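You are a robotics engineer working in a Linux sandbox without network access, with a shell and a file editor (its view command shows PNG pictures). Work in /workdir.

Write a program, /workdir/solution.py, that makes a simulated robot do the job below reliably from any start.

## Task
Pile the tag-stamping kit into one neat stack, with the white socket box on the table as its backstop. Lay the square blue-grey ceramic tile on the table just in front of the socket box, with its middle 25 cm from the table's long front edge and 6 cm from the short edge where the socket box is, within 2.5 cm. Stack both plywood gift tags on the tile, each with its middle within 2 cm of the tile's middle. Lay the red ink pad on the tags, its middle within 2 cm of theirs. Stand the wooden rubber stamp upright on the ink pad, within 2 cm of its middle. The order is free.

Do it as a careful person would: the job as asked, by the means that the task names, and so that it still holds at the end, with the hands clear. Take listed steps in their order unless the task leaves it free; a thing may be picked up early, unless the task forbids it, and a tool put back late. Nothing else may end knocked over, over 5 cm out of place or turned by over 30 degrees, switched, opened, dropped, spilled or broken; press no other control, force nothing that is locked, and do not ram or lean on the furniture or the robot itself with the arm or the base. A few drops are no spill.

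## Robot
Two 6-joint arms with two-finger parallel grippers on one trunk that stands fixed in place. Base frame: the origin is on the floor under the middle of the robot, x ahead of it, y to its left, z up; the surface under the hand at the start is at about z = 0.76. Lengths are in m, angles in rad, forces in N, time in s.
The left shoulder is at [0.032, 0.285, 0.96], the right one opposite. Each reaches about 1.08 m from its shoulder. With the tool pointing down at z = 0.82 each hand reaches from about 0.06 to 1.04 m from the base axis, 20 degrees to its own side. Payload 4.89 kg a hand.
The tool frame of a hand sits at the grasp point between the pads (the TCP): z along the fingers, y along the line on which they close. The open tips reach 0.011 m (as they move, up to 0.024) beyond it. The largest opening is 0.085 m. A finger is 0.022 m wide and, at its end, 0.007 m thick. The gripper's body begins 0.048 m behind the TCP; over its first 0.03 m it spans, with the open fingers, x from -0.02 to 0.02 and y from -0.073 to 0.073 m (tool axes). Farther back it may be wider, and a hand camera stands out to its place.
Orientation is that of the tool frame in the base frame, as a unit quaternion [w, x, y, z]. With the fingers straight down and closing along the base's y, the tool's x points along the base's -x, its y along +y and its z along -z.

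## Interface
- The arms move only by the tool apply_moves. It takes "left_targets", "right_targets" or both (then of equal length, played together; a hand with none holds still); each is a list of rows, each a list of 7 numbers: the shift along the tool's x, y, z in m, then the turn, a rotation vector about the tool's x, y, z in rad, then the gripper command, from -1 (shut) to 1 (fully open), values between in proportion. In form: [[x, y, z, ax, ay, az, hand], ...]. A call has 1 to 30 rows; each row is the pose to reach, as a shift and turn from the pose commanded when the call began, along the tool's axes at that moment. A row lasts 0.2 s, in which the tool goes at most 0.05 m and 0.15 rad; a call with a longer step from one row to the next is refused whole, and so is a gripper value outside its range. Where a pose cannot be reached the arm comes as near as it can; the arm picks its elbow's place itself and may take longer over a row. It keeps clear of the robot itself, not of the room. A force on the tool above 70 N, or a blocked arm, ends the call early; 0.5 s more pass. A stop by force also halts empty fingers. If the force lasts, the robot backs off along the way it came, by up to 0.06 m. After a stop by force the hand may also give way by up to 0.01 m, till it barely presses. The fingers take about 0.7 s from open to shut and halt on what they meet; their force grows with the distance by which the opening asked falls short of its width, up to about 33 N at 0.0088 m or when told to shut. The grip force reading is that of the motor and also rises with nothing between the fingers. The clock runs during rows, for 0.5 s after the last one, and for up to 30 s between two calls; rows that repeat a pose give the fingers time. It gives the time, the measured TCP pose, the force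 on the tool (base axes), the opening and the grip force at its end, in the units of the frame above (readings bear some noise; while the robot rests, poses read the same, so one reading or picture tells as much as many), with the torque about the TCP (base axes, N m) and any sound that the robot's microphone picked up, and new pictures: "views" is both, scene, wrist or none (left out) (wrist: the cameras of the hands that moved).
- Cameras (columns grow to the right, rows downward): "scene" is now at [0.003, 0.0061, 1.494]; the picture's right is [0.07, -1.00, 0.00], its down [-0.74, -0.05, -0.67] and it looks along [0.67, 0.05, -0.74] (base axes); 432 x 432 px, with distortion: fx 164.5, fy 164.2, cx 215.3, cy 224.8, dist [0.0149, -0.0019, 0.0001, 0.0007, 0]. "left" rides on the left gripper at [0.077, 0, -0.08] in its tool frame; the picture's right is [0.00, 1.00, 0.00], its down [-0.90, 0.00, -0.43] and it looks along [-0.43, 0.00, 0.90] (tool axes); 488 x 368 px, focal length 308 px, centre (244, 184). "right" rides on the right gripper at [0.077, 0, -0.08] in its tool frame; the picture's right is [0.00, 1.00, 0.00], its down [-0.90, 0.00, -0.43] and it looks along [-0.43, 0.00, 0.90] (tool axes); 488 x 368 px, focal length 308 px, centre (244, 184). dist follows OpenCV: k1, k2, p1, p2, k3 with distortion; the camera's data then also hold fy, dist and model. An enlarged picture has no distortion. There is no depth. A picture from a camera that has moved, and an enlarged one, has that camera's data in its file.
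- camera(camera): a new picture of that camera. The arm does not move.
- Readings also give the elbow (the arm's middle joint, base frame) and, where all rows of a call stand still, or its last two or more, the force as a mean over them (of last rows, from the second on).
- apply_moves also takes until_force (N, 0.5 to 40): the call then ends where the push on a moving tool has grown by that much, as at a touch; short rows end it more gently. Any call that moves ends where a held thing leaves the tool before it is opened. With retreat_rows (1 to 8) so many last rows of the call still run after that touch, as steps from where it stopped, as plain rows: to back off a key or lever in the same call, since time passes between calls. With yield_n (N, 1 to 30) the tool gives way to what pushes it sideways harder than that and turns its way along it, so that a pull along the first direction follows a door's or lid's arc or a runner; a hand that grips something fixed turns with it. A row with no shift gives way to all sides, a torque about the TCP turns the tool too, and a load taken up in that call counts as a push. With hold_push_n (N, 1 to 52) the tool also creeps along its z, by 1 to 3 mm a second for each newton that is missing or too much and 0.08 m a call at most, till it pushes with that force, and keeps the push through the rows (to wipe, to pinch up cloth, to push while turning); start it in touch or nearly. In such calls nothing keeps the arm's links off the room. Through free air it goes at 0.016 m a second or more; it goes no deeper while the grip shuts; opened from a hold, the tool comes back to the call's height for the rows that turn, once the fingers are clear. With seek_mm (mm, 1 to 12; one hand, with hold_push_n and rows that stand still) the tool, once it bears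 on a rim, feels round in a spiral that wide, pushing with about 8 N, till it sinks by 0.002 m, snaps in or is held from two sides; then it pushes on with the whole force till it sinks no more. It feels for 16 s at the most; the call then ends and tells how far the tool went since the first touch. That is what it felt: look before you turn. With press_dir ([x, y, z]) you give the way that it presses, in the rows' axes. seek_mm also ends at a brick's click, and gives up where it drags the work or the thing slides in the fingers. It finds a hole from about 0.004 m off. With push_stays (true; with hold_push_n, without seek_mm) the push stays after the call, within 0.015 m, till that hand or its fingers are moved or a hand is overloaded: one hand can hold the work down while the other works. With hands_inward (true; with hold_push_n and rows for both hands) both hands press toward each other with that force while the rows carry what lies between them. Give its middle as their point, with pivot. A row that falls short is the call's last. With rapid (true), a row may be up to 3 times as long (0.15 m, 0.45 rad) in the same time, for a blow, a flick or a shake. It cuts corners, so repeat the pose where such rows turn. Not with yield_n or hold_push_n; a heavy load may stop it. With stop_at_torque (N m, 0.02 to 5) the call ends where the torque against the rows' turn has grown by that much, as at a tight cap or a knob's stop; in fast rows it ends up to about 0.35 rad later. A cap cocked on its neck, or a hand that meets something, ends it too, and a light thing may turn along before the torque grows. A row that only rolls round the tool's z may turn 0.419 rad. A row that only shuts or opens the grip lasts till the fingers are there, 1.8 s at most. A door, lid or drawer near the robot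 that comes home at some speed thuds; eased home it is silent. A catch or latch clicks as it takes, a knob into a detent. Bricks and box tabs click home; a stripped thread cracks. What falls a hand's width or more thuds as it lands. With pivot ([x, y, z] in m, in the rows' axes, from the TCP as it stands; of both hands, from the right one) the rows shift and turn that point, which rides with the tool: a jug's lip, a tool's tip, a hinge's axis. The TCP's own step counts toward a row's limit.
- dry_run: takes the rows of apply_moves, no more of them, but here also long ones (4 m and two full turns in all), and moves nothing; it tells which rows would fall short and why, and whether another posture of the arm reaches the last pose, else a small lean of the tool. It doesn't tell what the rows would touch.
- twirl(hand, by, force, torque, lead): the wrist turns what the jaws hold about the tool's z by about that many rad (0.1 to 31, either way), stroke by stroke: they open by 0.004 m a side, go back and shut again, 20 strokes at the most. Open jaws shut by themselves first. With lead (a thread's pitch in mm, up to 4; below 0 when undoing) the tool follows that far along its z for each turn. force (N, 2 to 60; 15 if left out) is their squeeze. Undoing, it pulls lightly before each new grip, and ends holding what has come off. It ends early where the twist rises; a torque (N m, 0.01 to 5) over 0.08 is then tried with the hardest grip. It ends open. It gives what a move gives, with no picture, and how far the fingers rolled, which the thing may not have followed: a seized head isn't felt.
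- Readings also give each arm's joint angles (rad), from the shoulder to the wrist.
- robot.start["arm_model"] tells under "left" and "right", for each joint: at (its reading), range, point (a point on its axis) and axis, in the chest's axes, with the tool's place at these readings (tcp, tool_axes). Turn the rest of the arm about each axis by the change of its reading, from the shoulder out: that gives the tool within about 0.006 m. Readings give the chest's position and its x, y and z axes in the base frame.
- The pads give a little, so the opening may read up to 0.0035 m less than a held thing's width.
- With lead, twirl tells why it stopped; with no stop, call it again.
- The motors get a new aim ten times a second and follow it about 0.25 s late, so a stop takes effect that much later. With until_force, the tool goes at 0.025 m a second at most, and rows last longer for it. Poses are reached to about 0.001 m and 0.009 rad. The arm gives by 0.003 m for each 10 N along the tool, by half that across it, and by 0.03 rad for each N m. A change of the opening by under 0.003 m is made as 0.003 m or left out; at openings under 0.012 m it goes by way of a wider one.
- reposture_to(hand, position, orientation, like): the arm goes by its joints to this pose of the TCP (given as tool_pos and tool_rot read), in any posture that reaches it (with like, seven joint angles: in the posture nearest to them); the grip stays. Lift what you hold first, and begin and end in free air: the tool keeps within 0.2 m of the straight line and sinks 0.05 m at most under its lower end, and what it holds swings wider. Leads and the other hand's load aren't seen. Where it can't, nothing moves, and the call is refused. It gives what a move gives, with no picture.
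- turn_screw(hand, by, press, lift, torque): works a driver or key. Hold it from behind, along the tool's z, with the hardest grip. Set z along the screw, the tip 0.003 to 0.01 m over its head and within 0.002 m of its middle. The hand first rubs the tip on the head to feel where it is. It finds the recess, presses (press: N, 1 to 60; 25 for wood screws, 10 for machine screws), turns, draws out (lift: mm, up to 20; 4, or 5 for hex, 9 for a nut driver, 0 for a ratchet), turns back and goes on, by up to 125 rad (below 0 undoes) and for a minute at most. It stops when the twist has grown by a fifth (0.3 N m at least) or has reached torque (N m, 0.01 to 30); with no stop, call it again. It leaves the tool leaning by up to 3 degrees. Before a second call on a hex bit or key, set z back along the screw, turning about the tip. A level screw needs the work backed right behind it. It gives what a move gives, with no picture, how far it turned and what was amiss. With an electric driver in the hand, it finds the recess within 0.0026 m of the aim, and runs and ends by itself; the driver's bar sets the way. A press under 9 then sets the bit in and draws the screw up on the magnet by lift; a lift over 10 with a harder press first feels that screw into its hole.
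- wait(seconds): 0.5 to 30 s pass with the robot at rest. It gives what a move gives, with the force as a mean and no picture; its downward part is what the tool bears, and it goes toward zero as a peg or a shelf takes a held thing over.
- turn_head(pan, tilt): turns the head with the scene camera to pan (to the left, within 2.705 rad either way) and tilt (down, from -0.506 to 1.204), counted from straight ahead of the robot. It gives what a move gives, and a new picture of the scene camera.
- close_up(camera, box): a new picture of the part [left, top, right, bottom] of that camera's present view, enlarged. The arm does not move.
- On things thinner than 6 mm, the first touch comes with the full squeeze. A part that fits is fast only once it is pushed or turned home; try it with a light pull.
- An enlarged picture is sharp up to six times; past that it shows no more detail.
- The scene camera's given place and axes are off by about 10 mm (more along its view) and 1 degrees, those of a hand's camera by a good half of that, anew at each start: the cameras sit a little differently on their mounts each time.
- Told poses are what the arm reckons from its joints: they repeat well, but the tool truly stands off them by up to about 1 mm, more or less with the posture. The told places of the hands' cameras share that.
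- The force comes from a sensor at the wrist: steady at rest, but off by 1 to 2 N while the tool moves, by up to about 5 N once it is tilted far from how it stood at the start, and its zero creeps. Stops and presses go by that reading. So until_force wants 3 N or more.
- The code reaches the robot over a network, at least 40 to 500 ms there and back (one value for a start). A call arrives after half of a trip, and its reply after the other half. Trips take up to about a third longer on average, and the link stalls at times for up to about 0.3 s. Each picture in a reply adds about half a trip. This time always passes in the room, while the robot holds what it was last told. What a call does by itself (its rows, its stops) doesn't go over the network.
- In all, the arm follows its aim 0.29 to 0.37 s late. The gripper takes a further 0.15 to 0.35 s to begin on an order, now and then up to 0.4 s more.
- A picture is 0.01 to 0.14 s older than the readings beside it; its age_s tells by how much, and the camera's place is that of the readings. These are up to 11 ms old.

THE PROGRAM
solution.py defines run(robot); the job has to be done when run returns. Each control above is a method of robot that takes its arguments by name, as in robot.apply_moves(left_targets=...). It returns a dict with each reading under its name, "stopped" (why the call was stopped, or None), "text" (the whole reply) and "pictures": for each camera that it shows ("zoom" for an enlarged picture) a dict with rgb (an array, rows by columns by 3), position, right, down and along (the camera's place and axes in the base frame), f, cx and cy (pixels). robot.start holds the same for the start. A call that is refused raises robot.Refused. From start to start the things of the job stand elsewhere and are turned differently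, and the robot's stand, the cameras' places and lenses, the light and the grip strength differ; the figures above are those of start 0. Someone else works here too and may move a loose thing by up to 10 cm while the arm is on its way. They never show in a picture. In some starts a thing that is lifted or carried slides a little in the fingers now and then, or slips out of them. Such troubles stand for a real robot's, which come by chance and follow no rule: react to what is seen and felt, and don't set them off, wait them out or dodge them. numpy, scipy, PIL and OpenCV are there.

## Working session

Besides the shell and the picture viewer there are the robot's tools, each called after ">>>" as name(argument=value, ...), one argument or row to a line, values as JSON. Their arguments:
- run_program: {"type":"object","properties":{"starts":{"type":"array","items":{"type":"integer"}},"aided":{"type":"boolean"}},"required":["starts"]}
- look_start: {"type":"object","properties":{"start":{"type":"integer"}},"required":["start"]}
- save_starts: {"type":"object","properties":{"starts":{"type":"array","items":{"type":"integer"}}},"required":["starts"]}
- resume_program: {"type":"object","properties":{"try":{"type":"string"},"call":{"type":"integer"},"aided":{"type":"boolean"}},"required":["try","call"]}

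Start 0 reads:
clock: 0.0
left_tool_pos: [0.6257, 0.1675, 1.0466]
left_tool_rot: [0.001, 0.0, 1.0, 0.0]
left_force: [0.0, 0.0, 0.0]
left_moment: [0.0, 0.0, 0.0]
left_width: 0.0853
left_grasp_force: 0.1
left_joint angles: [0.202, 0.288, 0.0, 1.487, 1.775, 1.571, 0.201]
left_elbow: [0.177, 0.389, 1.368]
right_tool_pos: [0.615, -0.2248, 1.0219]
right_tool_rot: [-0.001, 0.0, 1.0, -0.001]
right_force: [0.0, 0.0, 0.0]
right_moment: [0.0, 0.0, 0.0]
right_width: 0.0853
right_grasp_force: 0.1
right_joint angles: [0.11, 0.23, 0.0, 1.625, 1.854, 1.573, 0.11]
right_elbow: [0.156, -0.402, 1.3741]
chest position: [0.0, 0.0001, 0.9598]
chest axes: [[1.0, 0.0002, 0.0], [-0.0002, 1.0, 0.0], [0.0, 0.0, 1.0]]
head pan, tilt: [0.068, 0.833]
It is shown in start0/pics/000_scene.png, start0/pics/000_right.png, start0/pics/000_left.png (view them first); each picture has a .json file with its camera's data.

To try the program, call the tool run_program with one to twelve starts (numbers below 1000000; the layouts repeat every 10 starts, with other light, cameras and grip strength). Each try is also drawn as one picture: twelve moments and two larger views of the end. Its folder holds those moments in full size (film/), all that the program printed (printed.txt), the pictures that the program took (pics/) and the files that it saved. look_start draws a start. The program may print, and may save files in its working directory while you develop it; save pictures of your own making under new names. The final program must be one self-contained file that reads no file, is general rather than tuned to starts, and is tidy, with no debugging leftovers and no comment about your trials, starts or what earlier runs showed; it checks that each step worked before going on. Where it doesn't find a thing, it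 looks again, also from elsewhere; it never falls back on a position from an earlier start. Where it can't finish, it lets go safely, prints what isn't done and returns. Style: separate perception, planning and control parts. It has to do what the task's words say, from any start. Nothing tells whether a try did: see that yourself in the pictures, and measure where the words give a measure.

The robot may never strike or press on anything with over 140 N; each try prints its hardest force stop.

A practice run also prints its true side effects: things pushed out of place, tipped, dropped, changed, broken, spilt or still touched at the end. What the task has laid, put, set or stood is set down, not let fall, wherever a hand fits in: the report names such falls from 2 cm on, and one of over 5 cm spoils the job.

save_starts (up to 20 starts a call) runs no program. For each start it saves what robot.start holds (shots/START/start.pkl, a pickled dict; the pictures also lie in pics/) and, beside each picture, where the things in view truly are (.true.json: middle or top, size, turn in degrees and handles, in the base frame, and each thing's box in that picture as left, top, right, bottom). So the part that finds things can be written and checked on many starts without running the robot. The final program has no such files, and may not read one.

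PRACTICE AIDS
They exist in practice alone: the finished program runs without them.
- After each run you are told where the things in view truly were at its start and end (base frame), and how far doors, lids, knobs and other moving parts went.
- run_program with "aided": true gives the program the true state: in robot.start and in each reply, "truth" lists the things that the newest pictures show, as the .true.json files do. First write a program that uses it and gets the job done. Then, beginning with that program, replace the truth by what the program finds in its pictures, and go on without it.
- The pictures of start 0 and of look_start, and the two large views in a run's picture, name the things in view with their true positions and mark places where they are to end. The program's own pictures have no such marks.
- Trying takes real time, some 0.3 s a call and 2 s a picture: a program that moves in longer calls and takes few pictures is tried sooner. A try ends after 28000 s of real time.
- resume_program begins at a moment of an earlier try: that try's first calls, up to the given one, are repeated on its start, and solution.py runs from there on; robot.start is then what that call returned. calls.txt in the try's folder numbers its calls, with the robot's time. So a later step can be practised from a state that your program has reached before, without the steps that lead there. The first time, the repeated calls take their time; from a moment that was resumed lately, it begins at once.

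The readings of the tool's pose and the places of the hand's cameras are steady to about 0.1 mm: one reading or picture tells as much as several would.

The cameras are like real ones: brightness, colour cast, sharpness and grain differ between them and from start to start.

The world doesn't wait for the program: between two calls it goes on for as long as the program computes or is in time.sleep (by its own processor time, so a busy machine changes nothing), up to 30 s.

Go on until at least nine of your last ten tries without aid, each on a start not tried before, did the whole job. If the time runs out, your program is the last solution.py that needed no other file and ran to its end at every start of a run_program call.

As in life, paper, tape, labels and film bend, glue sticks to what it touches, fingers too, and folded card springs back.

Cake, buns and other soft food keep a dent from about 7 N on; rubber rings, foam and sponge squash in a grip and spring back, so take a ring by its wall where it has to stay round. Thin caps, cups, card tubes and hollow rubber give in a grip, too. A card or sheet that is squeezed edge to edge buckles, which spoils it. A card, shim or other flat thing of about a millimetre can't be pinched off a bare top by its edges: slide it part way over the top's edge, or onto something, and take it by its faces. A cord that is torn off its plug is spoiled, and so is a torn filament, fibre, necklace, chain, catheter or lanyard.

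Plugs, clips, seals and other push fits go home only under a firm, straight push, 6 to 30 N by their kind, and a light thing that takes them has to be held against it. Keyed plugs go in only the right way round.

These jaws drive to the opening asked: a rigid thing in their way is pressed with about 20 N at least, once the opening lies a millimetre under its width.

```bash
cd /workdir; ls -laR . | head -50; for f in start0/pics/*.json; do echo $f; cat $f; echo; done; nproc; python3 -c "import cv2, numpy, scipy, sys; print(cv2.__version__, numpy.__version__, scipy.__version__, sys.version)"
```

```text
.:
total 16
drwxr-xr-x  4 agent agent 4096 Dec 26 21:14 .
drwxr-xr-x 22 root  root  4096 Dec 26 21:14 ..
drwxr-xr-x  2 agent agent 4096 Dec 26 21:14 pics
drwxr-xr-x  3 agent agent 4096 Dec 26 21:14 start0

./pics:
total 8
drwxr-xr-x 2 agent agent 4096 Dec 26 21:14 .
drwxr-xr-x 4 agent agent 4096 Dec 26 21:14 ..

./start0:
total 12
drwxr-xr-x 3 agent agent 4096 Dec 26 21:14 .
drwxr-xr-x 4 agent agent 4096 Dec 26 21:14 ..
drwxr-xr-x 2 agent agent 4096 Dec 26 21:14 pics

./start0/pics:
total 808
drwxr-xr-x 2 agent agent   4096 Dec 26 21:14 .
drwxr-xr-x 3 agent agent   4096 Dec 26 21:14 ..
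-rw-r--r-- 1 agent agent    195 Jan  1  1970 000_left.json
-rw-r--r-- 1 agent agent 284538 Jan  1  1970 000_left.png
-rw-r--r-- 1 agent agent    198 Jan  1  1970 000_right.json
-rw-r--r-- 1 agent agent 275869 Jan  1  1970 000_right.png
-rw-r--r-- 1 agent agent    272 Jan  1  1970 000_scene.json
-rw-r--r-- 1 agent agent 240909 Jan  1  1970 000_scene.png
start0/pics/000_left.json
{"position": [0.5491, 0.1686, 1.1271], "right": [0.0003, 1.0, 0.0004], "down": [0.9022, -0.0004, 0.4313], "along": [0.4313, 0.0002, -0.9022], "f": 308.4, "cx": 244.0, "cy": 184.0, "age_s": 0.041}
start0/pics/000_right.json
{"position": [0.5377, -0.2239, 1.1032], "right": [-0.0003, 1.0, -0.0021], "down": [0.9032, 0.0012, 0.4291], "along": [0.4291, -0.0018, -0.9032], "f": 308.4, "cx": 244.0, "cy": 184.0, "age_s": 0.043}
start0/pics/000_scene.json
{"position": [0.003, 0.0061, 1.494], "right": [0.0683, -0.9977, 0.0], "down": [-0.7382, -0.0506, -0.6727], "along": [0.6712, 0.046, -0.7399], "f": 164.5, "cx": 215.3, "cy": 224.8, "fy": 164.2, "dist": [0.0149, -0.0019, 0.0001, 0.0007, 0], "model": "radial", "age_s": 0.03}
2
4.12.0 2.3.5 1.16.1 3.13.15 (main, Aug  5 2026, 12:25:43) [GCC 15.3.0]
```

View /workdir/start0/pics/000_scene.png

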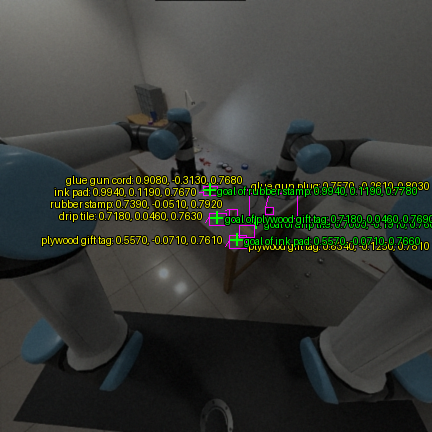

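View /workdir/start0/pics/000_right.png

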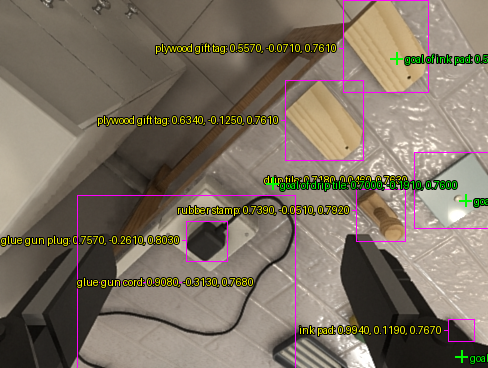

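View /workdir/start0/pics/000_left.png

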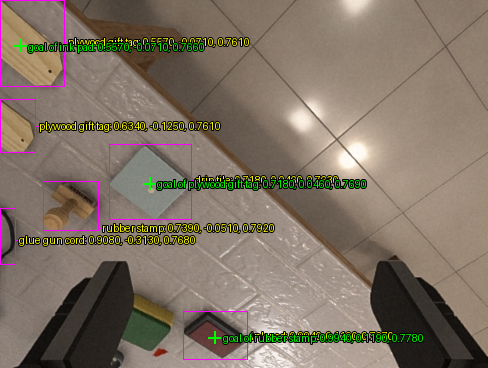

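>>> save_starts(
  starts=[0,1,2,3,4,5,6,7,8,9,10,11,12,13,14,15,16,17,18,19],
)

```text
shots/0: start.pkl, pics/000_scene.true.json, pics/000_right.true.json, pics/000_left.true.json
shots/1: start.pkl, pics/000_scene.true.json, pics/000_right.true.json, pics/000_left.true.json
shots/2: start.pkl, pics/000_scene.true.json, pics/000_right.true.json, pics/000_left.true.json
shots/3: start.pkl, pics/000_scene.true.json, pics/000_right.true.json, pics/000_left.true.json
shots/4: start.pkl, pics/000_scene.true.json, pics/000_right.true.json, pics/000_left.true.json
shots/5: start.pkl, pics/000_scene.true.json, pics/000_right.true.json, pics/000_left.true.json
shots/6: start.pkl, pics/000_scene.true.json, pics/000_right.true.json, pics/000_left.true.json
shots/7: start.pkl, pics/000_scene.true.json, pics/000_right.true.json, pics/000_left.true.json
shots/8: start.pkl, pics/000_scene.true.json, pics/000_right.true.json, pics/000_left.true.json
shots/9: start.pkl, pics/000_scene.true.json, pics/000_right.true.json, pics/000_left.true.json
shots/10: start.pkl, pics/000_scene.true.json, pics/000_right.true.json, pics/000_left.true.json
shots/11: start.pkl, pics/000_scene.true.json, pics/000_right.true.json, pics/000_left.true.json
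shots/12: start.pkl, pics/000_scene.true.json, pics/000_right.true.json, pics/000_left.true.json
shots/13: start.pkl, pics/000_scene.true.json, pics/000_right.true.json, pics/000_left.true.json
shots/14: start.pkl, pics/000_scene.true.json, pics/000_right.true.json, pics/000_left.true.json
shots/15: start.pkl, pics/000_scene.true.json, pics/000_right.true.json, pics/000_left.true.json
shots/16: start.pkl, pics/000_scene.true.json, pics/000_right.true.json, pics/000_left.true.json
shots/17: start.pkl, pics/000_scene.true.json, pics/000_right.true.json, pics/000_left.true.json
shots/18: start.pkl, pics/000_scene.true.json, pics/000_right.true.json, pics/000_left.true.json
shots/19: start.pkl, pics/000_scene.true.json, pics/000_right.true.json, pics/000_left.true.json
```

>>> look_start(
  start=1,
)

```text
clock: 0.0
left_tool_pos: [0.5674, 0.3136, 1.0177]
left_tool_rot: [0.0, 0.0, 1.0, 0.0]
left_force: [0.0, 0.0, 0.0]
left_moment: [0.0, 0.0, 0.0]
left_width: 0.0853
left_grasp_force: 0.0
left_joint angles: [-0.054, 0.068, 0.0, 1.826, 1.894, 1.571, -0.056]
left_elbow: [0.089, 0.4151, 1.384]
right_tool_pos: [0.5804, -0.1749, 1.1026]
right_tool_rot: [0.0, 0.0, 1.0, 0.0]
right_force: [0.0, 0.0, 0.0]
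right_moment: [0.0, 0.0, 0.0]
right_width: 0.0853
right_grasp_force: 0.0
right_joint angles: [0.204, 0.162, 0.0, 1.497, 1.66, 1.571, 0.204]
right_elbow: [0.1261, -0.3989, 1.379]
chest position: [-0.0001, -0.0002, 0.96]
chest axes: [[1.0, 0.0, 0.0], [0.0, 1.0, 0.0], [0.0, 0.0, 1.0]]
head pan, tilt: [0.131, 0.723]
pictures: runs/002_start1/pics/000_scene.png, runs/002_start1/pics/000_right.png, runs/002_start1/pics/000_left.png
```

```bash
cd /workdir; cat shots/0/pics/000_scene.true.json; echo; cat shots/0/pics/000_right.true.json; echo; python3 -c "
import pickle
s=pickle.load(open('shots/0/start.pkl','rb'))
for k,v in s.items():
    if k=='pictures':
        for c,p in v.items(): print(c,{a:(b if a!='rgb' else b.shape) for a,b in p.items()})
    else: print(k,repr(v))
"
```

```text
{"time_s": 0.0, "things": [{"name": "drip tile", "centre": [0.718, 0.046, 0.763], "size": [0.075, 0.075, 0.006], "yaw": -135.0, "tilt": 0, "foot_top_z": [0.76, 0.766], "box": [209, 213, 226, 225]}, {"name": "craft table top", "top": [1.248, 0.166, 0.76], "size": [1.36, 0.73], "yaw": -135.0}, {"name": "plywood gift tag", "centre": [0.634, -0.125, 0.761], "size": [0.09, 0.05, 0.003], "yaw": -135.0, "tilt": 0, "foot_top_z": [0.76, 0.763], "box": [239, 225, 254, 237]}, {"name": "plywood gift tag", "centre": [0.557, -0.071, 0.761], "size": [0.09, 0.05, 0.003], "yaw": -135.0, "tilt": 0, "foot_top_z": [0.76, 0.763], "box": [229, 235, 246, 248]}, {"name": "ink pad", "centre": [0.994, 0.119, 0.767], "size": [0.09, 0.06, 0.015], "yaw": -135.0, "tilt": 0, "foot_top_z": [0.76, 0.775], "box": [203, 186, 217, 195]}, {"name": "rubber stamp", "centre": [0.739, -0.051, 0.792], "size": [0.05, 0.026, 0.065], "yaw": -135.0, "tilt": 0, "foot_top_z": [0.76, 0.825], "box": [229, 209, 237, 220]}, {"name": "glue gun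 plug", "centre": [0.757, -0.261, 0.803], "size": [0.034, 0.038, 0.045], "yaw": -135.0, "tilt": 0, "foot_top_z": [0.78, 0.825], "box": [265, 207, 273, 214]}, {"name": "glue gun cord", "centre": [0.908, -0.313, 0.768], "corners": [[1.092, -0.407, 0.771], [0.78, -0.152, 0.762], [0.708, -0.197, 0.796], [0.994, -0.501, 0.762]], "top_z": 0.814, "box": [249, 193, 297, 218]}]}
{"time_s": 0.0, "things": [{"name": "drip tile", "centre": [0.718, 0.046, 0.763], "size": [0.075, 0.075, 0.006], "yaw": -135.0, "tilt": 0, "foot_top_z": [0.76, 0.766], "box": [414, 152, 488, 228]}, {"name": "craft table top", "top": [1.248, 0.166, 0.76], "size": [1.36, 0.73], "yaw": -135.0}, {"name": "plywood gift tag", "centre": [0.634, -0.125, 0.761], "size": [0.09, 0.05, 0.003], "yaw": -135.0, "tilt": 0, "foot_top_z": [0.76, 0.763], "box": [285, 80, 363, 160]}, {"name": "plywood gift tag", "centre": [0.557, -0.071, 0.761], "size": [0.09, 0.05, 0.003], "yaw": -135.0, "tilt": 0, "foot_top_z": [0.76, 0.763], "box": [343, 0, 428, 92]}, {"name": "ink pad", "centre": [0.994, 0.119, 0.767], "size": [0.09, 0.06, 0.015], "yaw": -135.0, "tilt": 0, "foot_top_z": [0.76, 0.775], "box": [448, 319, 474, 341]}, {"name": "rubber stamp", "centre": [0.739, -0.051, 0.792], "size": [0.05, 0.026, 0.065], "yaw": -135.0, "tilt": 0, "foot_top_z": [0.76, 0.825], "box": [356, 189, 405, 241]}, {"name": "glue gun plug", "centre": [0.757, -0.261, 0.803], "size": [0.034, 0.038, 0.045], "yaw": -135.0, "tilt": 0, "foot_top_z": [0.78, 0.825], "box": [186, 221, 227, 261]}, {"name": "glue gun cord", "centre": [0.908, -0.313, 0.768], "corners": [[1.092, -0.407, 0.771], [0.78, -0.152, 0.762], [0.708, -0.197, 0.796], [0.994, -0.501, 0.762]], "top_z": 0.814, "box": [77, 195, 295, 368]}]}
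stopped None
text 'clock: 0.0\nleft_tool_pos: [0.6257, 0.1675, 1.0466]\nleft_tool_rot: [0.001, 0.0, 1.0, 0.0]\nleft_force: [0.0, 0.0, 0.0]\nleft_moment: [0.0, 0.0, 0.0]\nleft_width: 0.0853\nleft_grasp_force: 0.1\nleft_joint angles: [0.202, 0.288, 0.0, 1.487, 1.775, 1.571, 0.201]\nleft_elbow: [0.177, 0.389, 1.368]\nright_tool_pos: [0.615, -0.2248, 1.0219]\nright_tool_rot: [-0.001, 0.0, 1.0, -0.001]\nright_force: [0.0, 0.0, 0.0]\nright_moment: [0.0, 0.0, 0.0]\nright_width: 0.0853\nright_grasp_force: 0.1\nright_joint angles: [0.11, 0.23, 0.0, 1.625, 1.854, 1.573, 0.11]\nright_elbow: [0.156, -0.402, 1.3741]\nchest position: [0.0, 0.0001, 0.9598]\nchest axes: [[1.0, 0.0002, 0.0], [-0.0002, 1.0, 0.0], [0.0, 0.0, 1.0]]\nhead pan, tilt: [0.068, 0.833]'
clock 0.0
left_tool_pos [0.6257, 0.1675, 1.0466]
left_tool_rot [0.001, 0.0, 1.0, 0.0]
left_force [0.0, 0.0, 0.0]
left_moment [0.0, 0.0, 0.0]
left_width 0.0853
left_grasp_force 0.1
left_joint angles [0.202, 0.288, 0.0, 1.487, 1.775, 1.571, 0.201]
left_elbow [0.177, 0.389, 1.368]
right_tool_pos [0.615, -0.2248, 1.0219]
right_tool_rot [-0.001, 0.0, 1.0, -0.001]
right_force [0.0, 0.0, 0.0]
right_moment [0.0, 0.0, 0.0]
right_width 0.0853
right_grasp_force 0.1
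right_joint angles [0.11, 0.23, 0.0, 1.625, 1.854, 1.573, 0.11]
right_elbow [0.156, -0.402, 1.3741]
chest position [0.0, 0.0001, 0.9598]
chest axes [[1.0, 0.0002, 0.0], [-0.0002, 1.0, 0.0], [0.0, 0.0, 1.0]]
head pan, tilt [0.068, 0.833]
scene {'position': array([0.003 , 0.0061, 1.494 ]), 'right': array([ 0.0683, -0.9977,  0.    ]), 'down': array([-0.7382, -0.0506, -0.6727]), 'along': array([ 0.6712,  0.046 , -0.7399]), 'f': 164.5, 'cx': 215.3, 'cy': 224.8, 'fy': 164.2, 'dist': array([ 0.0149, -0.0019,  0.0001,  0.0007,  0.    ]), 'model': 'radial', 'age_s': 0.03, 'rgb': (432, 432, 3)}
right {'position': array([ 0.5377, -0.2239,  1.1032]), 'right': array([-3.0e-04,  1.0e+00, -2.1e-03]), 'down': array([0.9032, 0.0012, 0.4291]), 'along': array([ 0.4291, -0.0018, -0.9032]), 'f': 308.4, 'cx': 244.0, 'cy': 184.0, 'age_s': 0.043, 'rgb': (368, 488, 3)}
left {'position': array([0.5491, 0.1686, 1.1271]), 'right': array([3.e-04, 1.e+00, 4.e-04]), 'down': array([ 9.022e-01, -4.000e-04,  4.313e-01]), 'along': array([ 4.313e-01,  2.000e-04, -9.022e-01]), 'f': 308.4, 'cx': 244.0, 'cy': 184.0, 'age_s': 0.041, 'rgb': (368, 488, 3)}
arm_model {'left': {'at': [0.20246, 0.28746, 0.0, 1.48615, 1.77448, 1.57132, 0.20141], 'range': [[-2.96706, 2.96706], [-1.65806, 1.95477], [0.0, 0.0], [0.03491, 2.86234], [-1.15192, 4.76475], [-2.96706, 2.96706], [-3.05433, 3.05433]], 'point': [[0.06, 0.42, 0.0], [0.0323, 0.2848, 0.0], [0.0323, 0.2848, 0.0], [0.1767, 0.3889, 0.4076], [0.5528, 0.3117, 0.3286], [0.5272, 0.1873, 0.3286], [0.6253, 0.1673, 0.2287]], 'axis': [[0.0, 0.0, -1.0], [0.201, 0.9796, 0.0], [0.0, 0.0, 0.0], [0.201, 0.9796, 0.0], [-0.201, -0.9796, 0.0], [0.9796, -0.201, 0.0008], [-0.0009, -0.0003, 1.0]], 'slides': [False, False, False, False, False, False, False], 'tcp': [0.6254, 0.1673, 0.0866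], 'tool_axes': [[-1.0, 0.001, -0.0009], [0.001, 1.0, 0.0003], [0.0009, 0.0003, -1.0]]}, 'right': {'at': [0.10926, 0.22986, 0.0, 1.62438, 1.85302, 1.57307, 0.10926], 'range': [[-2.96706, 2.96706], [-1.65806, 1.95477], [0.0, 0.0], [0.03491, 2.86234], [-1.15192, 4.76475], [-2.96706, 2.96706], [-3.05433, 3.05433]], 'point': [[0.06, -0.42, 0.0], [0.045, -0.2828, 0.0], [0.045, -0.2828, 0.0], [0.1555, -0.4025, 0.4138], [0.5296, -0.3614, 0.3041], [0.5158, -0.2352, 0.3041], [0.6151, -0.2245, 0.204]], 'axis': [[0.0, 0.0, 1.0], [-0.109, 0.994, 0.0], [0.0, 0.0, 0.0], [-0.109, 0.994, 0.0], [0.109, -0.994, 0.0], [-0.994, -0.109, 0.0013], [-0.0011, -0.0024, -1.0]], 'slides': [False, False, False, False, False, False, False], 'tcp': [0.6149, -0.2249, 0.0619], 'tool_axes': [[-1.0, 0.0, 0.0011], [0.0, 1.0, -0.0024], [-0.0011, -0.0024, -1.0]]}}
```

```bash
cd /workdir; mkdir -p viz; cat > mont.py <<'E'
import cv2,numpy as np,sys
def row(s):
    ims=[cv2.imread(f'shots/{s}/pics/000_{c}.png') for c in ('scene','left','right')]
    sc=cv2.resize(ims[0][100:300,116:316],(368*1,368),interpolation=cv2.INTER_CUBIC)
    return np.hstack([sc,ims[1][::-1,::-1],ims[2][::-1,::-1]])
for k,ss in enumerate([(0,1,2,3),(4,5,6),(7,8,9)]):
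    cv2.imwrite(f'viz/m{k}.png',np.vstack([row(s) for s in ss]))
E
python3 mont.py
```

```text
(no output)
```

View /workdir/viz/m0.png

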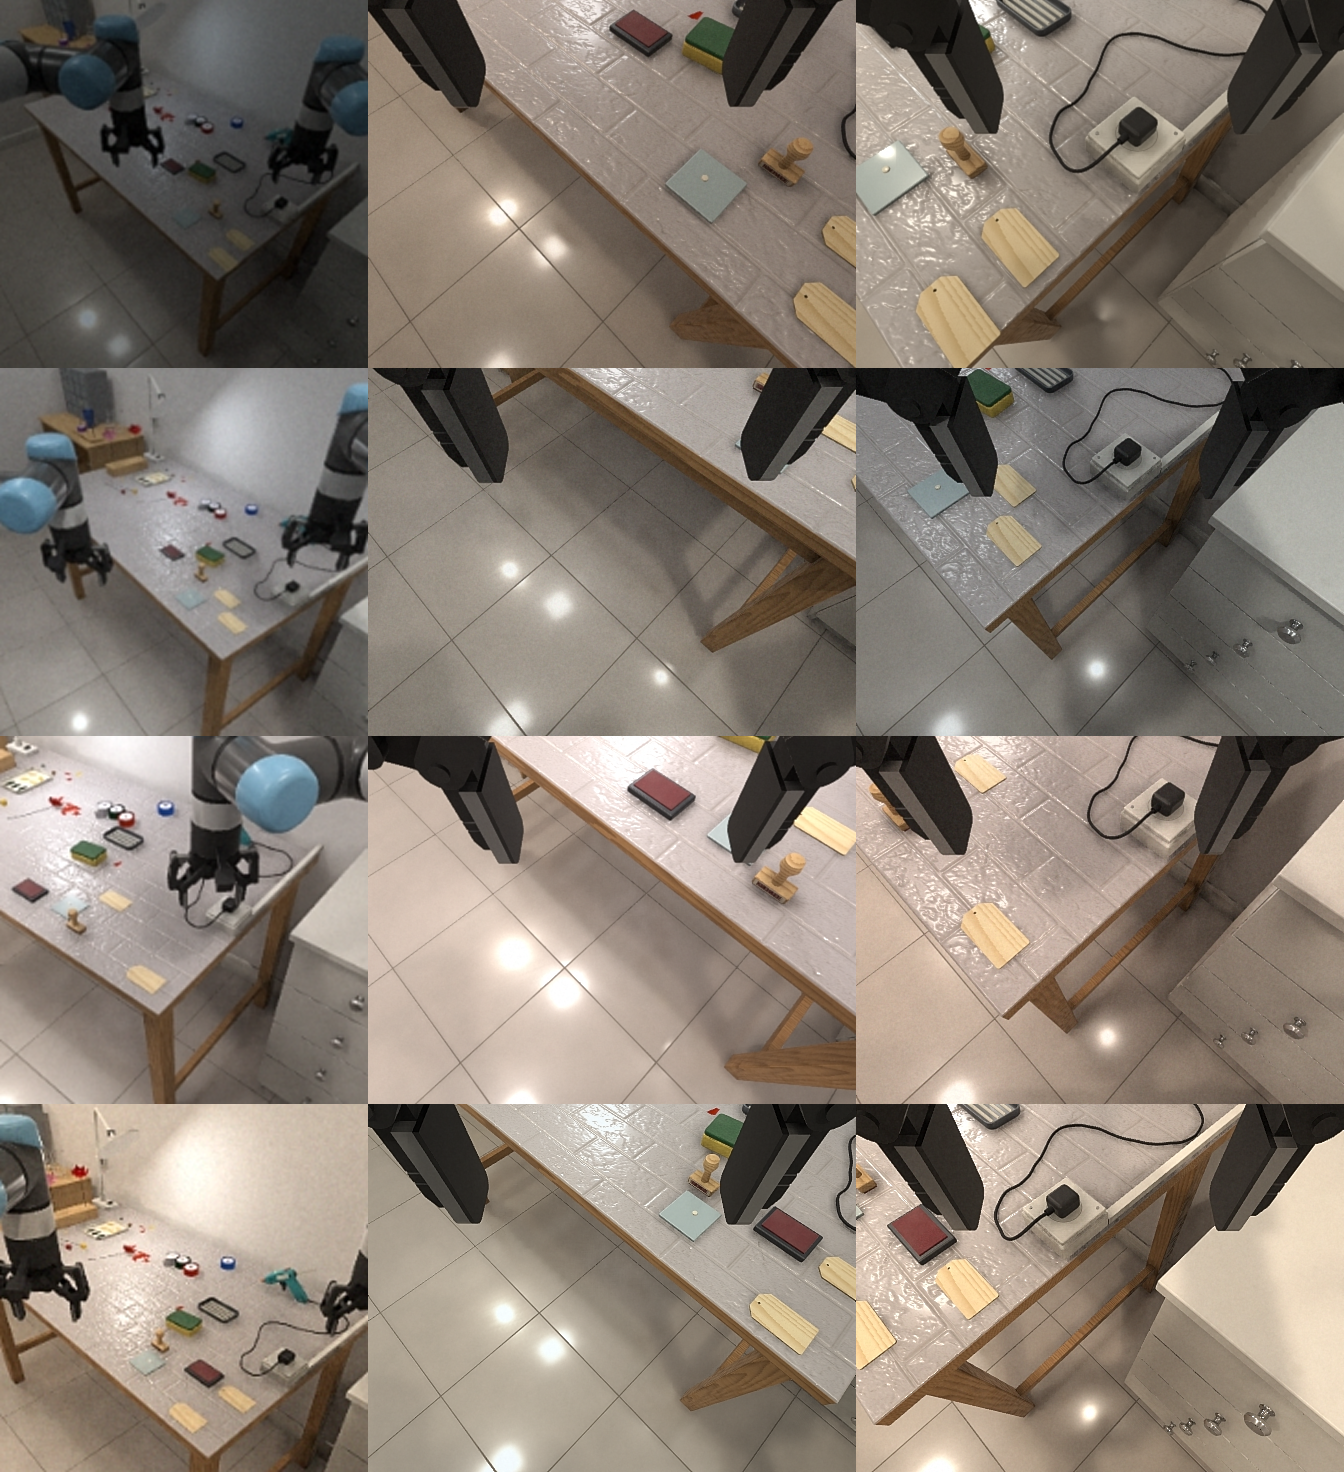

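View /workdir/viz/m1.png

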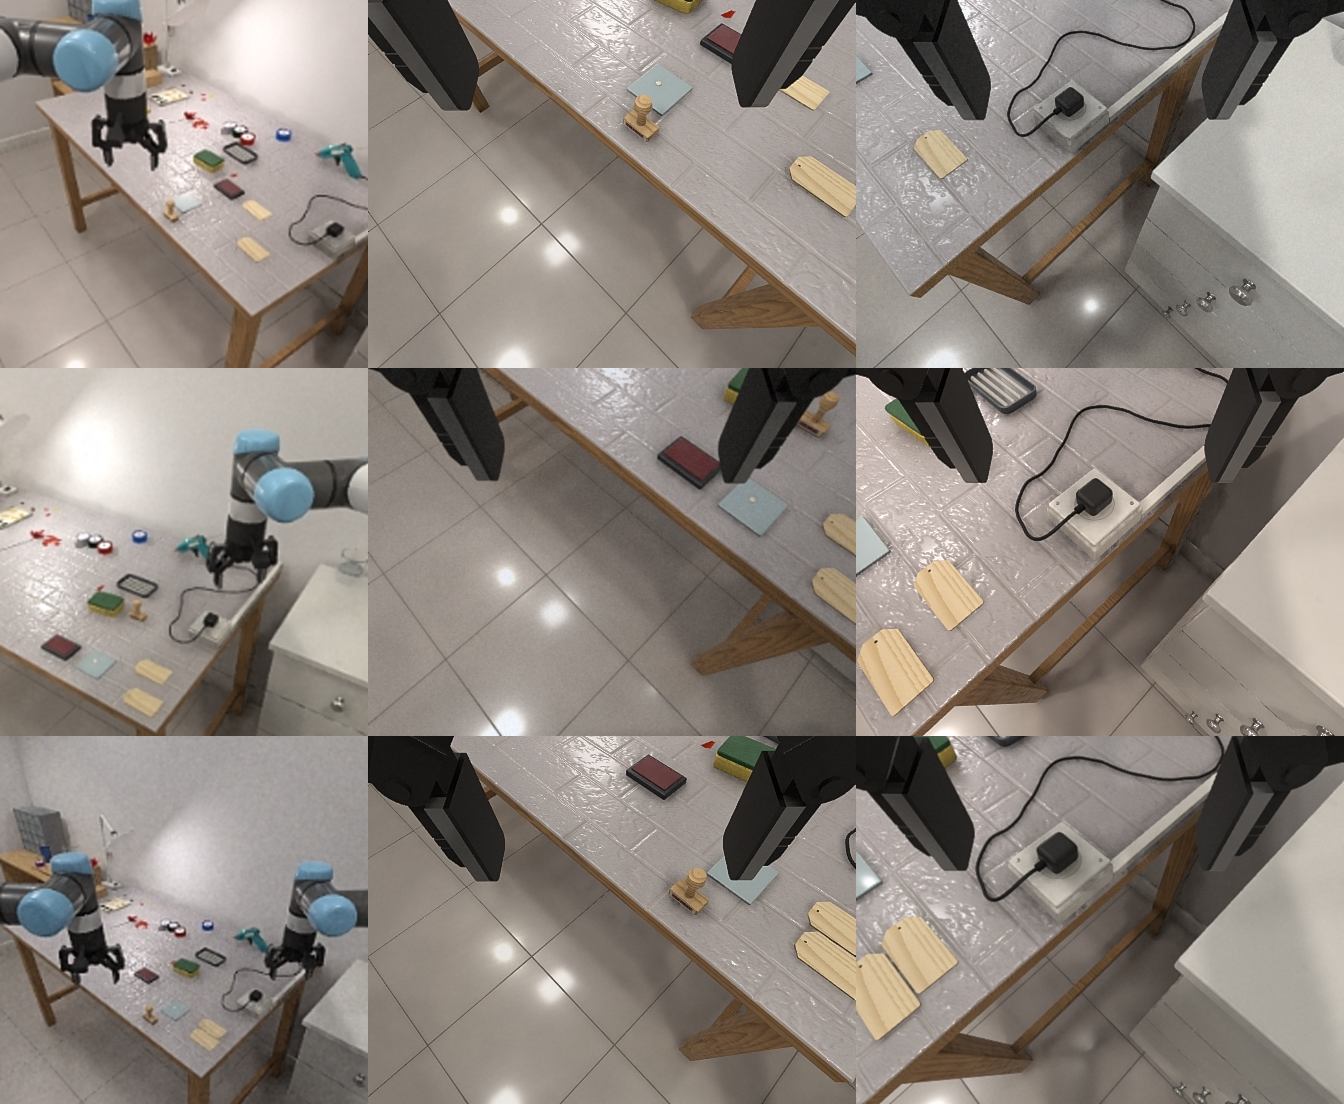

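View /workdir/viz/m2.png

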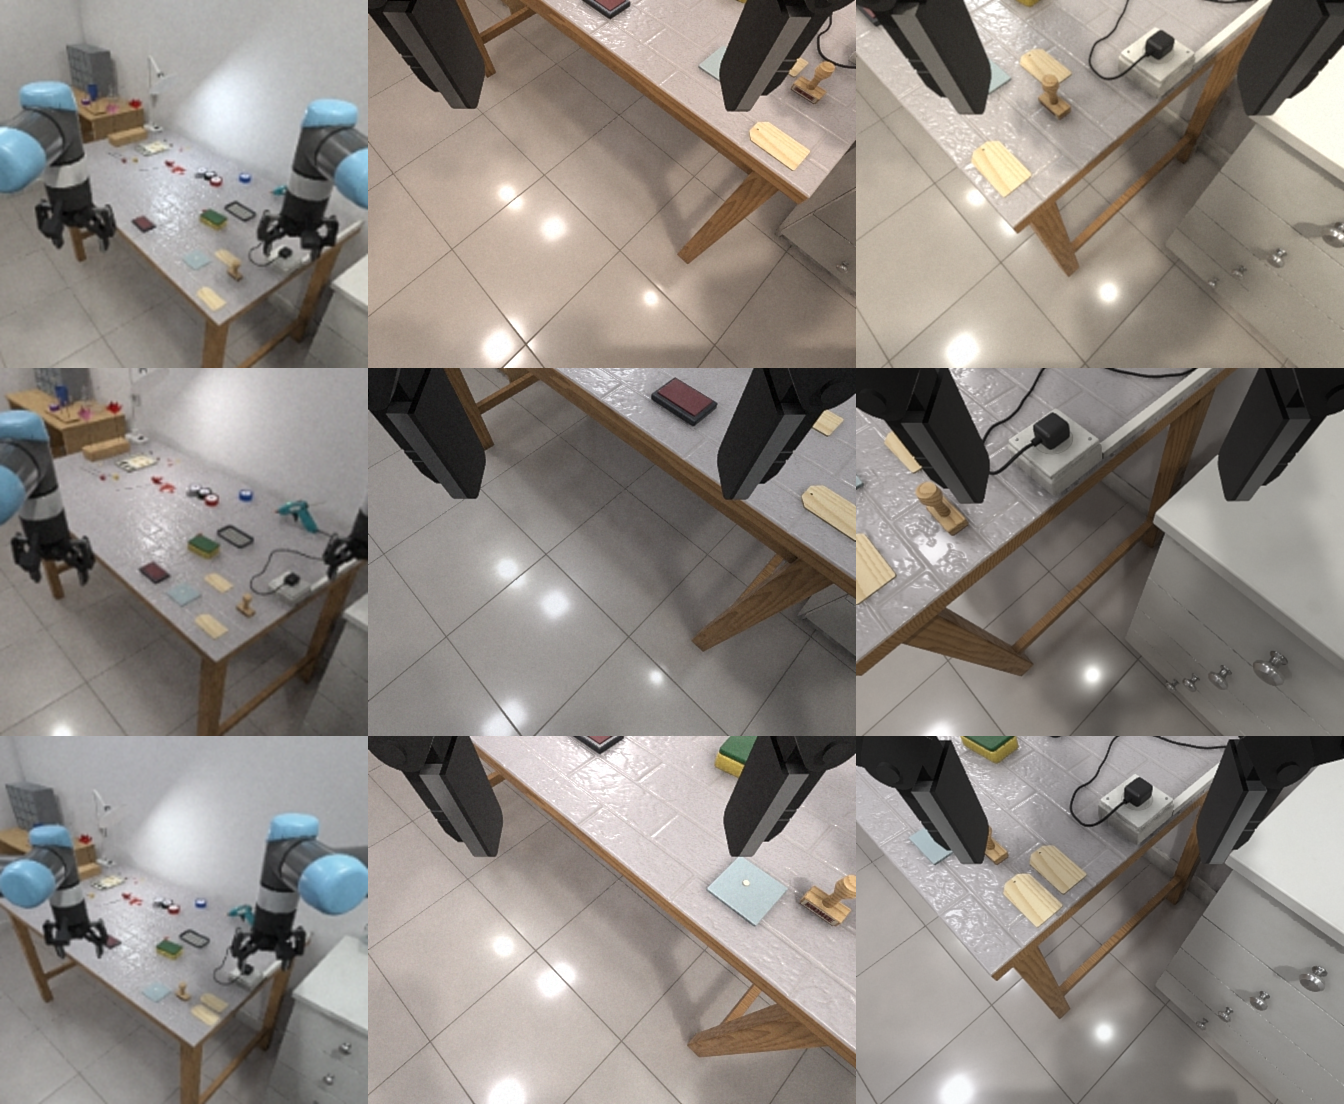

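```bash
cd /workdir; cat > tru.py <<'E'
import json,numpy as np,pickle
for s in range(20):
    th={}
    L=[]
    for c in ('scene','left','right'):
        for t in json.load(open(f'shots/{s}/pics/000_{c}.true.json'))['things']:
            key=(t['name'],tuple(t.get('centre',t.get('top'))))
            th[key]=t
    tb=[t for t in th.values() if 'table' in t['name']][0]
    a=np.radians(tb['yaw']); u=np.array([np.cos(a),np.sin(a)]); v=np.array([-u[1],u[0]])
    c=np.array(tb['top'][:2])+u*tb['size'][0]/2-v*tb['size'][1]/2
    st=pickle.load(open(f'shots/{s}/start.pkl','rb'))
    print(s,'table',tb['top'],tb['size'],tb['yaw'],'corner',c.round(3),'goal',(c-u*.06+v*.25).round(3), st['left_tool_pos'],st['right_tool_pos'],st['head pan, tilt'])
    if s<12:
      for t in th.values():
        if t is tb: continue
        p=np.array(t.get('centre',t.get('top')))
        d=p[:2]-c
        print('    ',t['name'],p,'along %.3f in %.3f'%(-d@u,d@v),t.get('size'),round(t.get('yaw',0)-tb['yaw'],1),t.get('tilt'))
E
python3 tru.py
```

```text
0 table [1.248, 0.166, 0.76] [1.36, 0.73] -135.0 corner [ 0.509 -0.057] goal [ 0.728 -0.191] [0.6257, 0.1675, 1.0466] [0.615, -0.2248, 1.0219] [0.068, 0.833]
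     drip tile [0.718 0.046 0.763] along 0.220 in 0.075 [0.075, 0.075, 0.006] 0.0 0
     plywood gift tag [ 0.634 -0.125  0.761] along 0.040 in 0.137 [0.09, 0.05, 0.003] 0.0 0
     plywood gift tag [ 0.557 -0.071  0.761] along 0.024 in 0.044 [0.09, 0.05, 0.003] 0.0 0
     ink pad [0.994 0.119 0.767] along 0.467 in 0.219 [0.09, 0.06, 0.015] 0.0 0
     rubber stamp [ 0.739 -0.051  0.792] along 0.167 in 0.159 [0.05, 0.026, 0.065] 0.0 0
     glue gun plug [ 0.757 -0.261  0.803] along 0.031 in 0.320 [0.034, 0.038, 0.045] 0.0 0
     glue gun cord [ 0.908 -0.313  0.768] along 0.101 in 0.463 None 135.0 None
1 table [1.354, 0.202, 0.76] [1.36, 0.73] -135.0 corner [ 0.615 -0.021] goal [ 0.834 -0.155] [0.5674, 0.3136, 1.0177] [0.5804, -0.1749, 1.1026] [0.131, 0.723]
     drip tile [0.815 0.09  0.763] along 0.220 in 0.063 [0.075, 0.075, 0.006] 0.0 0
     plywood gift tag [ 0.836 -0.025  0.761] along 0.153 in 0.159 [0.09, 0.05, 0.003] 0.0 0
     plywood gift tag [ 0.729 -0.043  0.761] along 0.065 in 0.096 [0.09, 0.05, 0.003] 0.0 0
     ink pad [1.064 0.189 0.767] along 0.466 in 0.169 [0.09, 0.06, 0.015] 0.0 0
     rubber stamp [0.929 0.066 0.792] along 0.283 in 0.161 [0.05, 0.026, 0.065] 0.0 0
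     glue gun plug [ 0.863 -0.226  0.803] along 0.030 in 0.320 [0.034, 0.038, 0.045] 0.0 0
2 table [1.283, 0.202, 0.76] [1.36, 0.73] -135.0 corner [ 0.544 -0.021] goal [ 0.763 -0.155] [0.6749, 0.3695, 1.0202] [0.5459, -0.1265, 1.0412] [-0.099, 0.845]
     drip tile [0.894 0.187 0.763] along 0.394 in 0.101 [0.075, 0.075, 0.006] 0.0 0
     plywood gift tag [0.908 0.067 0.761] along 0.319 in 0.195 [0.09, 0.05, 0.003] 0.0 0
     plywood gift tag [0.62  0.002 0.761] along 0.070 in 0.038 [0.09, 0.05, 0.003] 0.0 0
     ink pad [0.975 0.299 0.767] along 0.531 in 0.079 [0.09, 0.06, 0.015] 0.0 0
     rubber stamp [0.807 0.165 0.792] along 0.317 in 0.055 [0.05, 0.026, 0.065] 0.0 0
     glue gun plug [ 0.792 -0.226  0.803] along 0.030 in 0.320 [0.034, 0.038, 0.045] 0.0 0
3 table [1.319, 0.166, 0.76] [1.36, 0.73] -135.0 corner [ 0.58  -0.057] goal [ 0.799 -0.191] [0.5888, 0.2342, 1.0946] [0.6161, -0.3085, 1.06] [0.021, 0.677]
     drip tile [0.846 0.099 0.763] along 0.298 in 0.078 [0.075, 0.075, 0.006] 270.0 0
     plywood gift tag [ 0.725 -0.128  0.761] along 0.052 in 0.153 [0.09, 0.05, 0.003] 0.0 0
     plywood gift tag [ 0.661 -0.009  0.761] along 0.091 in 0.023 [0.09, 0.05, 0.003] 0.0 0
     ink pad [ 0.808 -0.052  0.767] along 0.165 in 0.158 [0.09, 0.06, 0.015] 0.0 0
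     rubber stamp [0.911 0.069 0.792] along 0.323 in 0.145 [0.05, 0.026, 0.065] 0.0 0
     glue gun plug [ 0.827 -0.261  0.803] along 0.030 in 0.319 [0.034, 0.038, 0.045] 0.0 0
4 table [1.319, 0.166, 0.76] [1.36, 0.73] -135.0 corner [ 0.58  -0.057] goal [ 0.799 -0.191] [0.6622, 0.2335, 1.0728] [0.5903, -0.3037, 1.1014] [0.171, 0.733]
     drip tile [0.937 0.159 0.763] along 0.405 in 0.100 [0.075, 0.075, 0.006] 0.0 0
     plywood gift tag [ 0.941 -0.057  0.761] along 0.255 in 0.255 [0.09, 0.05, 0.003] 0.0 0
     plywood gift tag [ 0.77  -0.05   0.761] along 0.139 in 0.130 [0.09, 0.05, 0.003] 0.0 0
     ink pad [1.027 0.031 0.767] along 0.378 in 0.254 [0.09, 0.06, 0.015] 0.0 0
     rubber stamp [0.863 0.193 0.792] along 0.377 in 0.023 [0.05, 0.026, 0.065] 0.0 0
     glue gun plug [ 0.827 -0.261  0.803] along 0.030 in 0.319 [0.034, 0.038, 0.045] 0.0 0
5 table [1.283, 0.131, 0.76] [1.36, 0.73] -135.0 corner [ 0.544 -0.092] goal [ 0.763 -0.226] [0.5638, 0.233, 1.06] [0.6522, -0.3036, 1.039] [-0.237, 0.635]
     drip tile [0.743 0.021 0.763] along 0.220 in 0.061 [0.075, 0.075, 0.006] 0.0 0
     plywood gift tag [ 0.689 -0.115  0.761] along 0.086 in 0.119 [0.09, 0.05, 0.003] 0.0 0
     plywood gift tag [ 0.602 -0.075  0.761] along 0.053 in 0.029 [0.09, 0.05, 0.003] 0.0 0
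     ink pad [0.823 0.106 0.767] along 0.337 in 0.057 [0.09, 0.06, 0.015] 0.0 0
     rubber stamp [ 0.907 -0.111  0.792] along 0.243 in 0.270 [0.05, 0.026, 0.065] 0.0 0
     glue gun plug [ 0.792 -0.297  0.803] along 0.030 in 0.320 [0.034, 0.038, 0.045] 0.0 0
     glue gun cord [ 0.944 -0.348  0.768] along 0.102 in 0.464 None 135.0 None
6 table [1.319, 0.166, 0.76] [1.36, 0.73] -135.0 corner [ 0.58  -0.057] goal [ 0.799 -0.191] [0.6355, 0.2013, 1.0506] [0.6892, -0.3018, 1.0028] [-0.058, 0.616]
     drip tile [0.822 0.013 0.763] along 0.220 in 0.122 [0.075, 0.075, 0.006] 0.0 0
     plywood gift tag [ 0.733 -0.104  0.761] along 0.075 in 0.142 [0.09, 0.05, 0.003] 0.0 0
     plywood gift tag [ 0.688 -0.074  0.761] along 0.064 in 0.089 [0.09, 0.05, 0.003] 0.0 0
     ink pad [1.022 0.126 0.767] along 0.442 in 0.183 [0.09, 0.06, 0.015] 0.0 0
     rubber stamp [0.779 0.098 0.792] along 0.250 in 0.031 [0.05, 0.026, 0.065] 0.0 0
     glue gun plug [ 0.827 -0.261  0.803] along 0.030 in 0.319 [0.034, 0.038, 0.045] 0.0 0
     glue gun cord [ 0.979 -0.313  0.768] along 0.101 in 0.463 None 135.0 None
7 table [1.354, 0.202, 0.76] [1.36, 0.73] -135.0 corner [ 0.615 -0.021] goal [ 0.834 -0.155] [0.4871, 0.2777, 1.1022] [0.5415, -0.1438, 1.0814] [0.127, 0.653]
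     drip tile [0.841 0.064 0.763] along 0.220 in 0.100 [0.075, 0.075, 0.006] 0.0 0
     plywood gift tag [ 0.868 -0.039  0.761] along 0.166 in 0.192 [0.09, 0.05, 0.003] 0.0 0
     plywood gift tag [0.679 0.009 0.761] along 0.066 in 0.024 [0.09, 0.05, 0.003] 0.0 0
     ink pad [1.017 0.287 0.767] along 0.502 in 0.067 [0.09, 0.06, 0.015] 0.0 0
     rubber stamp [ 0.783 -0.065  0.792] along 0.087 in 0.150 [0.05, 0.026, 0.065] 0.0 0
     glue gun plug [ 0.863 -0.226  0.803] along 0.030 in 0.320 [0.034, 0.038, 0.045] 0.0 0
8 table [1.354, 0.202, 0.76] [1.36, 0.73] -135.0 corner [ 0.615 -0.021] goal [ 0.834 -0.155] [0.5523, 0.3013, 1.0274] [0.635, -0.2867, 1.0128] [0.096, 0.749]
     drip tile [0.824 0.081 0.763] along 0.220 in 0.076 [0.075, 0.075, 0.006] 0.0 0
     plywood gift tag [ 0.89  -0.018  0.761] along 0.196 in 0.192 [0.09, 0.05, 0.003] 0.0 0
     plywood gift tag [ 0.707 -0.001  0.761] along 0.079 in 0.051 [0.09, 0.05, 0.003] 0.0 0
     ink pad [0.912 0.181 0.767] along 0.353 in 0.067 [0.09, 0.06, 0.015] 0.0 0
     rubber stamp [ 0.769 -0.097  0.792] along 0.055 in 0.163 [0.05, 0.026, 0.065] 0.0 0
     glue gun plug [ 0.863 -0.226  0.803] along 0.030 in 0.320 [0.034, 0.038, 0.045] 0.0 0
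     pencil [ 0.484 -0.654  0.824] along -0.540 in 0.355 [0.172, 0.008, 0.008] 3.0 0
9 table [1.319, 0.166, 0.76] [1.36, 0.73] -135.0 corner [ 0.58  -0.057] goal [ 0.799 -0.191] [0.6515, 0.2298, 1.0256] [0.5237, -0.1992, 1.071] [-0.072, 0.674]
     drip tile [0.779 0.055 0.763] along 0.220 in 0.062 [0.075, 0.075, 0.006] 0.0 0
     plywood gift tag [ 0.723 -0.134  0.761] along 0.046 in 0.156 [0.09, 0.05, 0.003] 0.0 0
     plywood gift tag [ 0.67  -0.1    0.761] along 0.033 in 0.094 [0.09, 0.05, 0.003] 0.0 0
     ink pad [1.091 0.26  0.767] along 0.585 in 0.137 [0.09, 0.06, 0.015] 0.0 0
     rubber stamp [ 0.752 -0.033  0.792] along 0.138 in 0.105 [0.05, 0.026, 0.065] 0.0 0
     glue gun plug [ 0.827 -0.262  0.803] along 0.029 in 0.320 [0.034, 0.038, 0.045] 0.0 0
10 table [1.248, 0.166, 0.76] [1.36, 0.73] -135.0 corner [ 0.509 -0.057] goal [ 0.728 -0.191] [0.5179, 0.215, 1.0727] [0.5522, -0.298, 1.0457] [-0.021, 0.855]
     drip tile [0.718 0.046 0.763] along 0.220 in 0.075 [0.075, 0.075, 0.006] 0.0 0
     plywood gift tag [ 0.634 -0.125  0.761] along 0.040 in 0.137 [0.09, 0.05, 0.003] 0.0 0
     plywood gift tag [ 0.557 -0.071  0.761] along 0.024 in 0.044 [0.09, 0.05, 0.003] 0.0 0
     ink pad [0.994 0.119 0.767] along 0.467 in 0.219 [0.09, 0.06, 0.015] 0.0 0
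     rubber stamp [ 0.739 -0.051  0.792] along 0.167 in 0.159 [0.05, 0.026, 0.065] 0.0 0
     glue gun plug [ 0.757 -0.261  0.803] along 0.031 in 0.320 [0.034, 0.038, 0.045] 0.0 0
11 table [1.354, 0.202, 0.76] [1.36, 0.73] -135.0 corner [ 0.615 -0.021] goal [ 0.834 -0.155] [0.6221, 0.2227, 1.0664] [0.549, -0.2254, 1.0247] [-0.087, 0.585]
     drip tile [0.815 0.09  0.763] along 0.220 in 0.063 [0.075, 0.075, 0.006] 0.0 0
     plywood gift tag [ 0.836 -0.025  0.761] along 0.153 in 0.159 [0.09, 0.05, 0.003] 0.0 0
     plywood gift tag [ 0.729 -0.043  0.761] along 0.065 in 0.096 [0.09, 0.05, 0.003] 0.0 0
     ink pad [1.064 0.189 0.767] along 0.466 in 0.169 [0.09, 0.06, 0.015] 0.0 0
     rubber stamp [0.929 0.066 0.792] along 0.283 in 0.161 [0.05, 0.026, 0.065] 0.0 0
     glue gun plug [ 0.863 -0.226  0.803] along 0.030 in 0.320 [0.034, 0.038, 0.045] 0.0 0
12 table [1.283, 0.202, 0.76] [1.36, 0.73] -135.0 corner [ 0.544 -0.021] goal [ 0.763 -0.155] [0.5084, 0.3172, 1.0694] [0.5825, -0.196, 1.0499] [0.19, 0.712]
13 table [1.319, 0.166, 0.76] [1.36, 0.73] -135.0 corner [ 0.58  -0.057] goal [ 0.799 -0.191] [0.6409, 0.2446, 1.0647] [0.522, -0.2062, 1.0704] [-0.197, 0.82]
14 table [1.319, 0.166, 0.76] [1.36, 0.73] -135.0 corner [ 0.58  -0.057] goal [ 0.799 -0.191] [0.5678, 0.1884, 1.0312] [0.6418, -0.2237, 1.0843] [0.086, 0.597]
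15 table [1.283, 0.131, 0.76] [1.36, 0.73] -135.0 corner [ 0.544 -0.092] goal [ 0.763 -0.226] [0.6681, 0.2382, 1.0645] [0.5433, -0.3219, 1.0057] [-0.117, 0.925]
16 table [1.319, 0.166, 0.76] [1.36, 0.73] -135.0 corner [ 0.58  -0.057] goal [ 0.799 -0.191] [0.6856, 0.359, 1.0122] [0.6114, -0.2162, 1.0451] [0.101, 0.773]
17 table [1.354, 0.202, 0.76] [1.36, 0.73] -135.0 corner [ 0.615 -0.021] goal [ 0.834 -0.155] [0.5632, 0.2644, 1.0017] [0.6312, -0.287, 1.048] [-0.066, 0.682]
18 table [1.354, 0.202, 0.76] [1.36, 0.73] -135.0 corner [ 0.615 -0.021] goal [ 0.834 -0.155] [0.5482, 0.2789, 1.0563] [0.6341, -0.2491, 1.0844] [0.229, 0.822]
19 table [1.319, 0.166, 0.76] [1.36, 0.73] -135.0 corner [ 0.58  -0.057] goal [ 0.799 -0.191] [0.5226, 0.2014, 1.0427] [0.5936, -0.2251, 1.0862] [0.056, 0.604]
```

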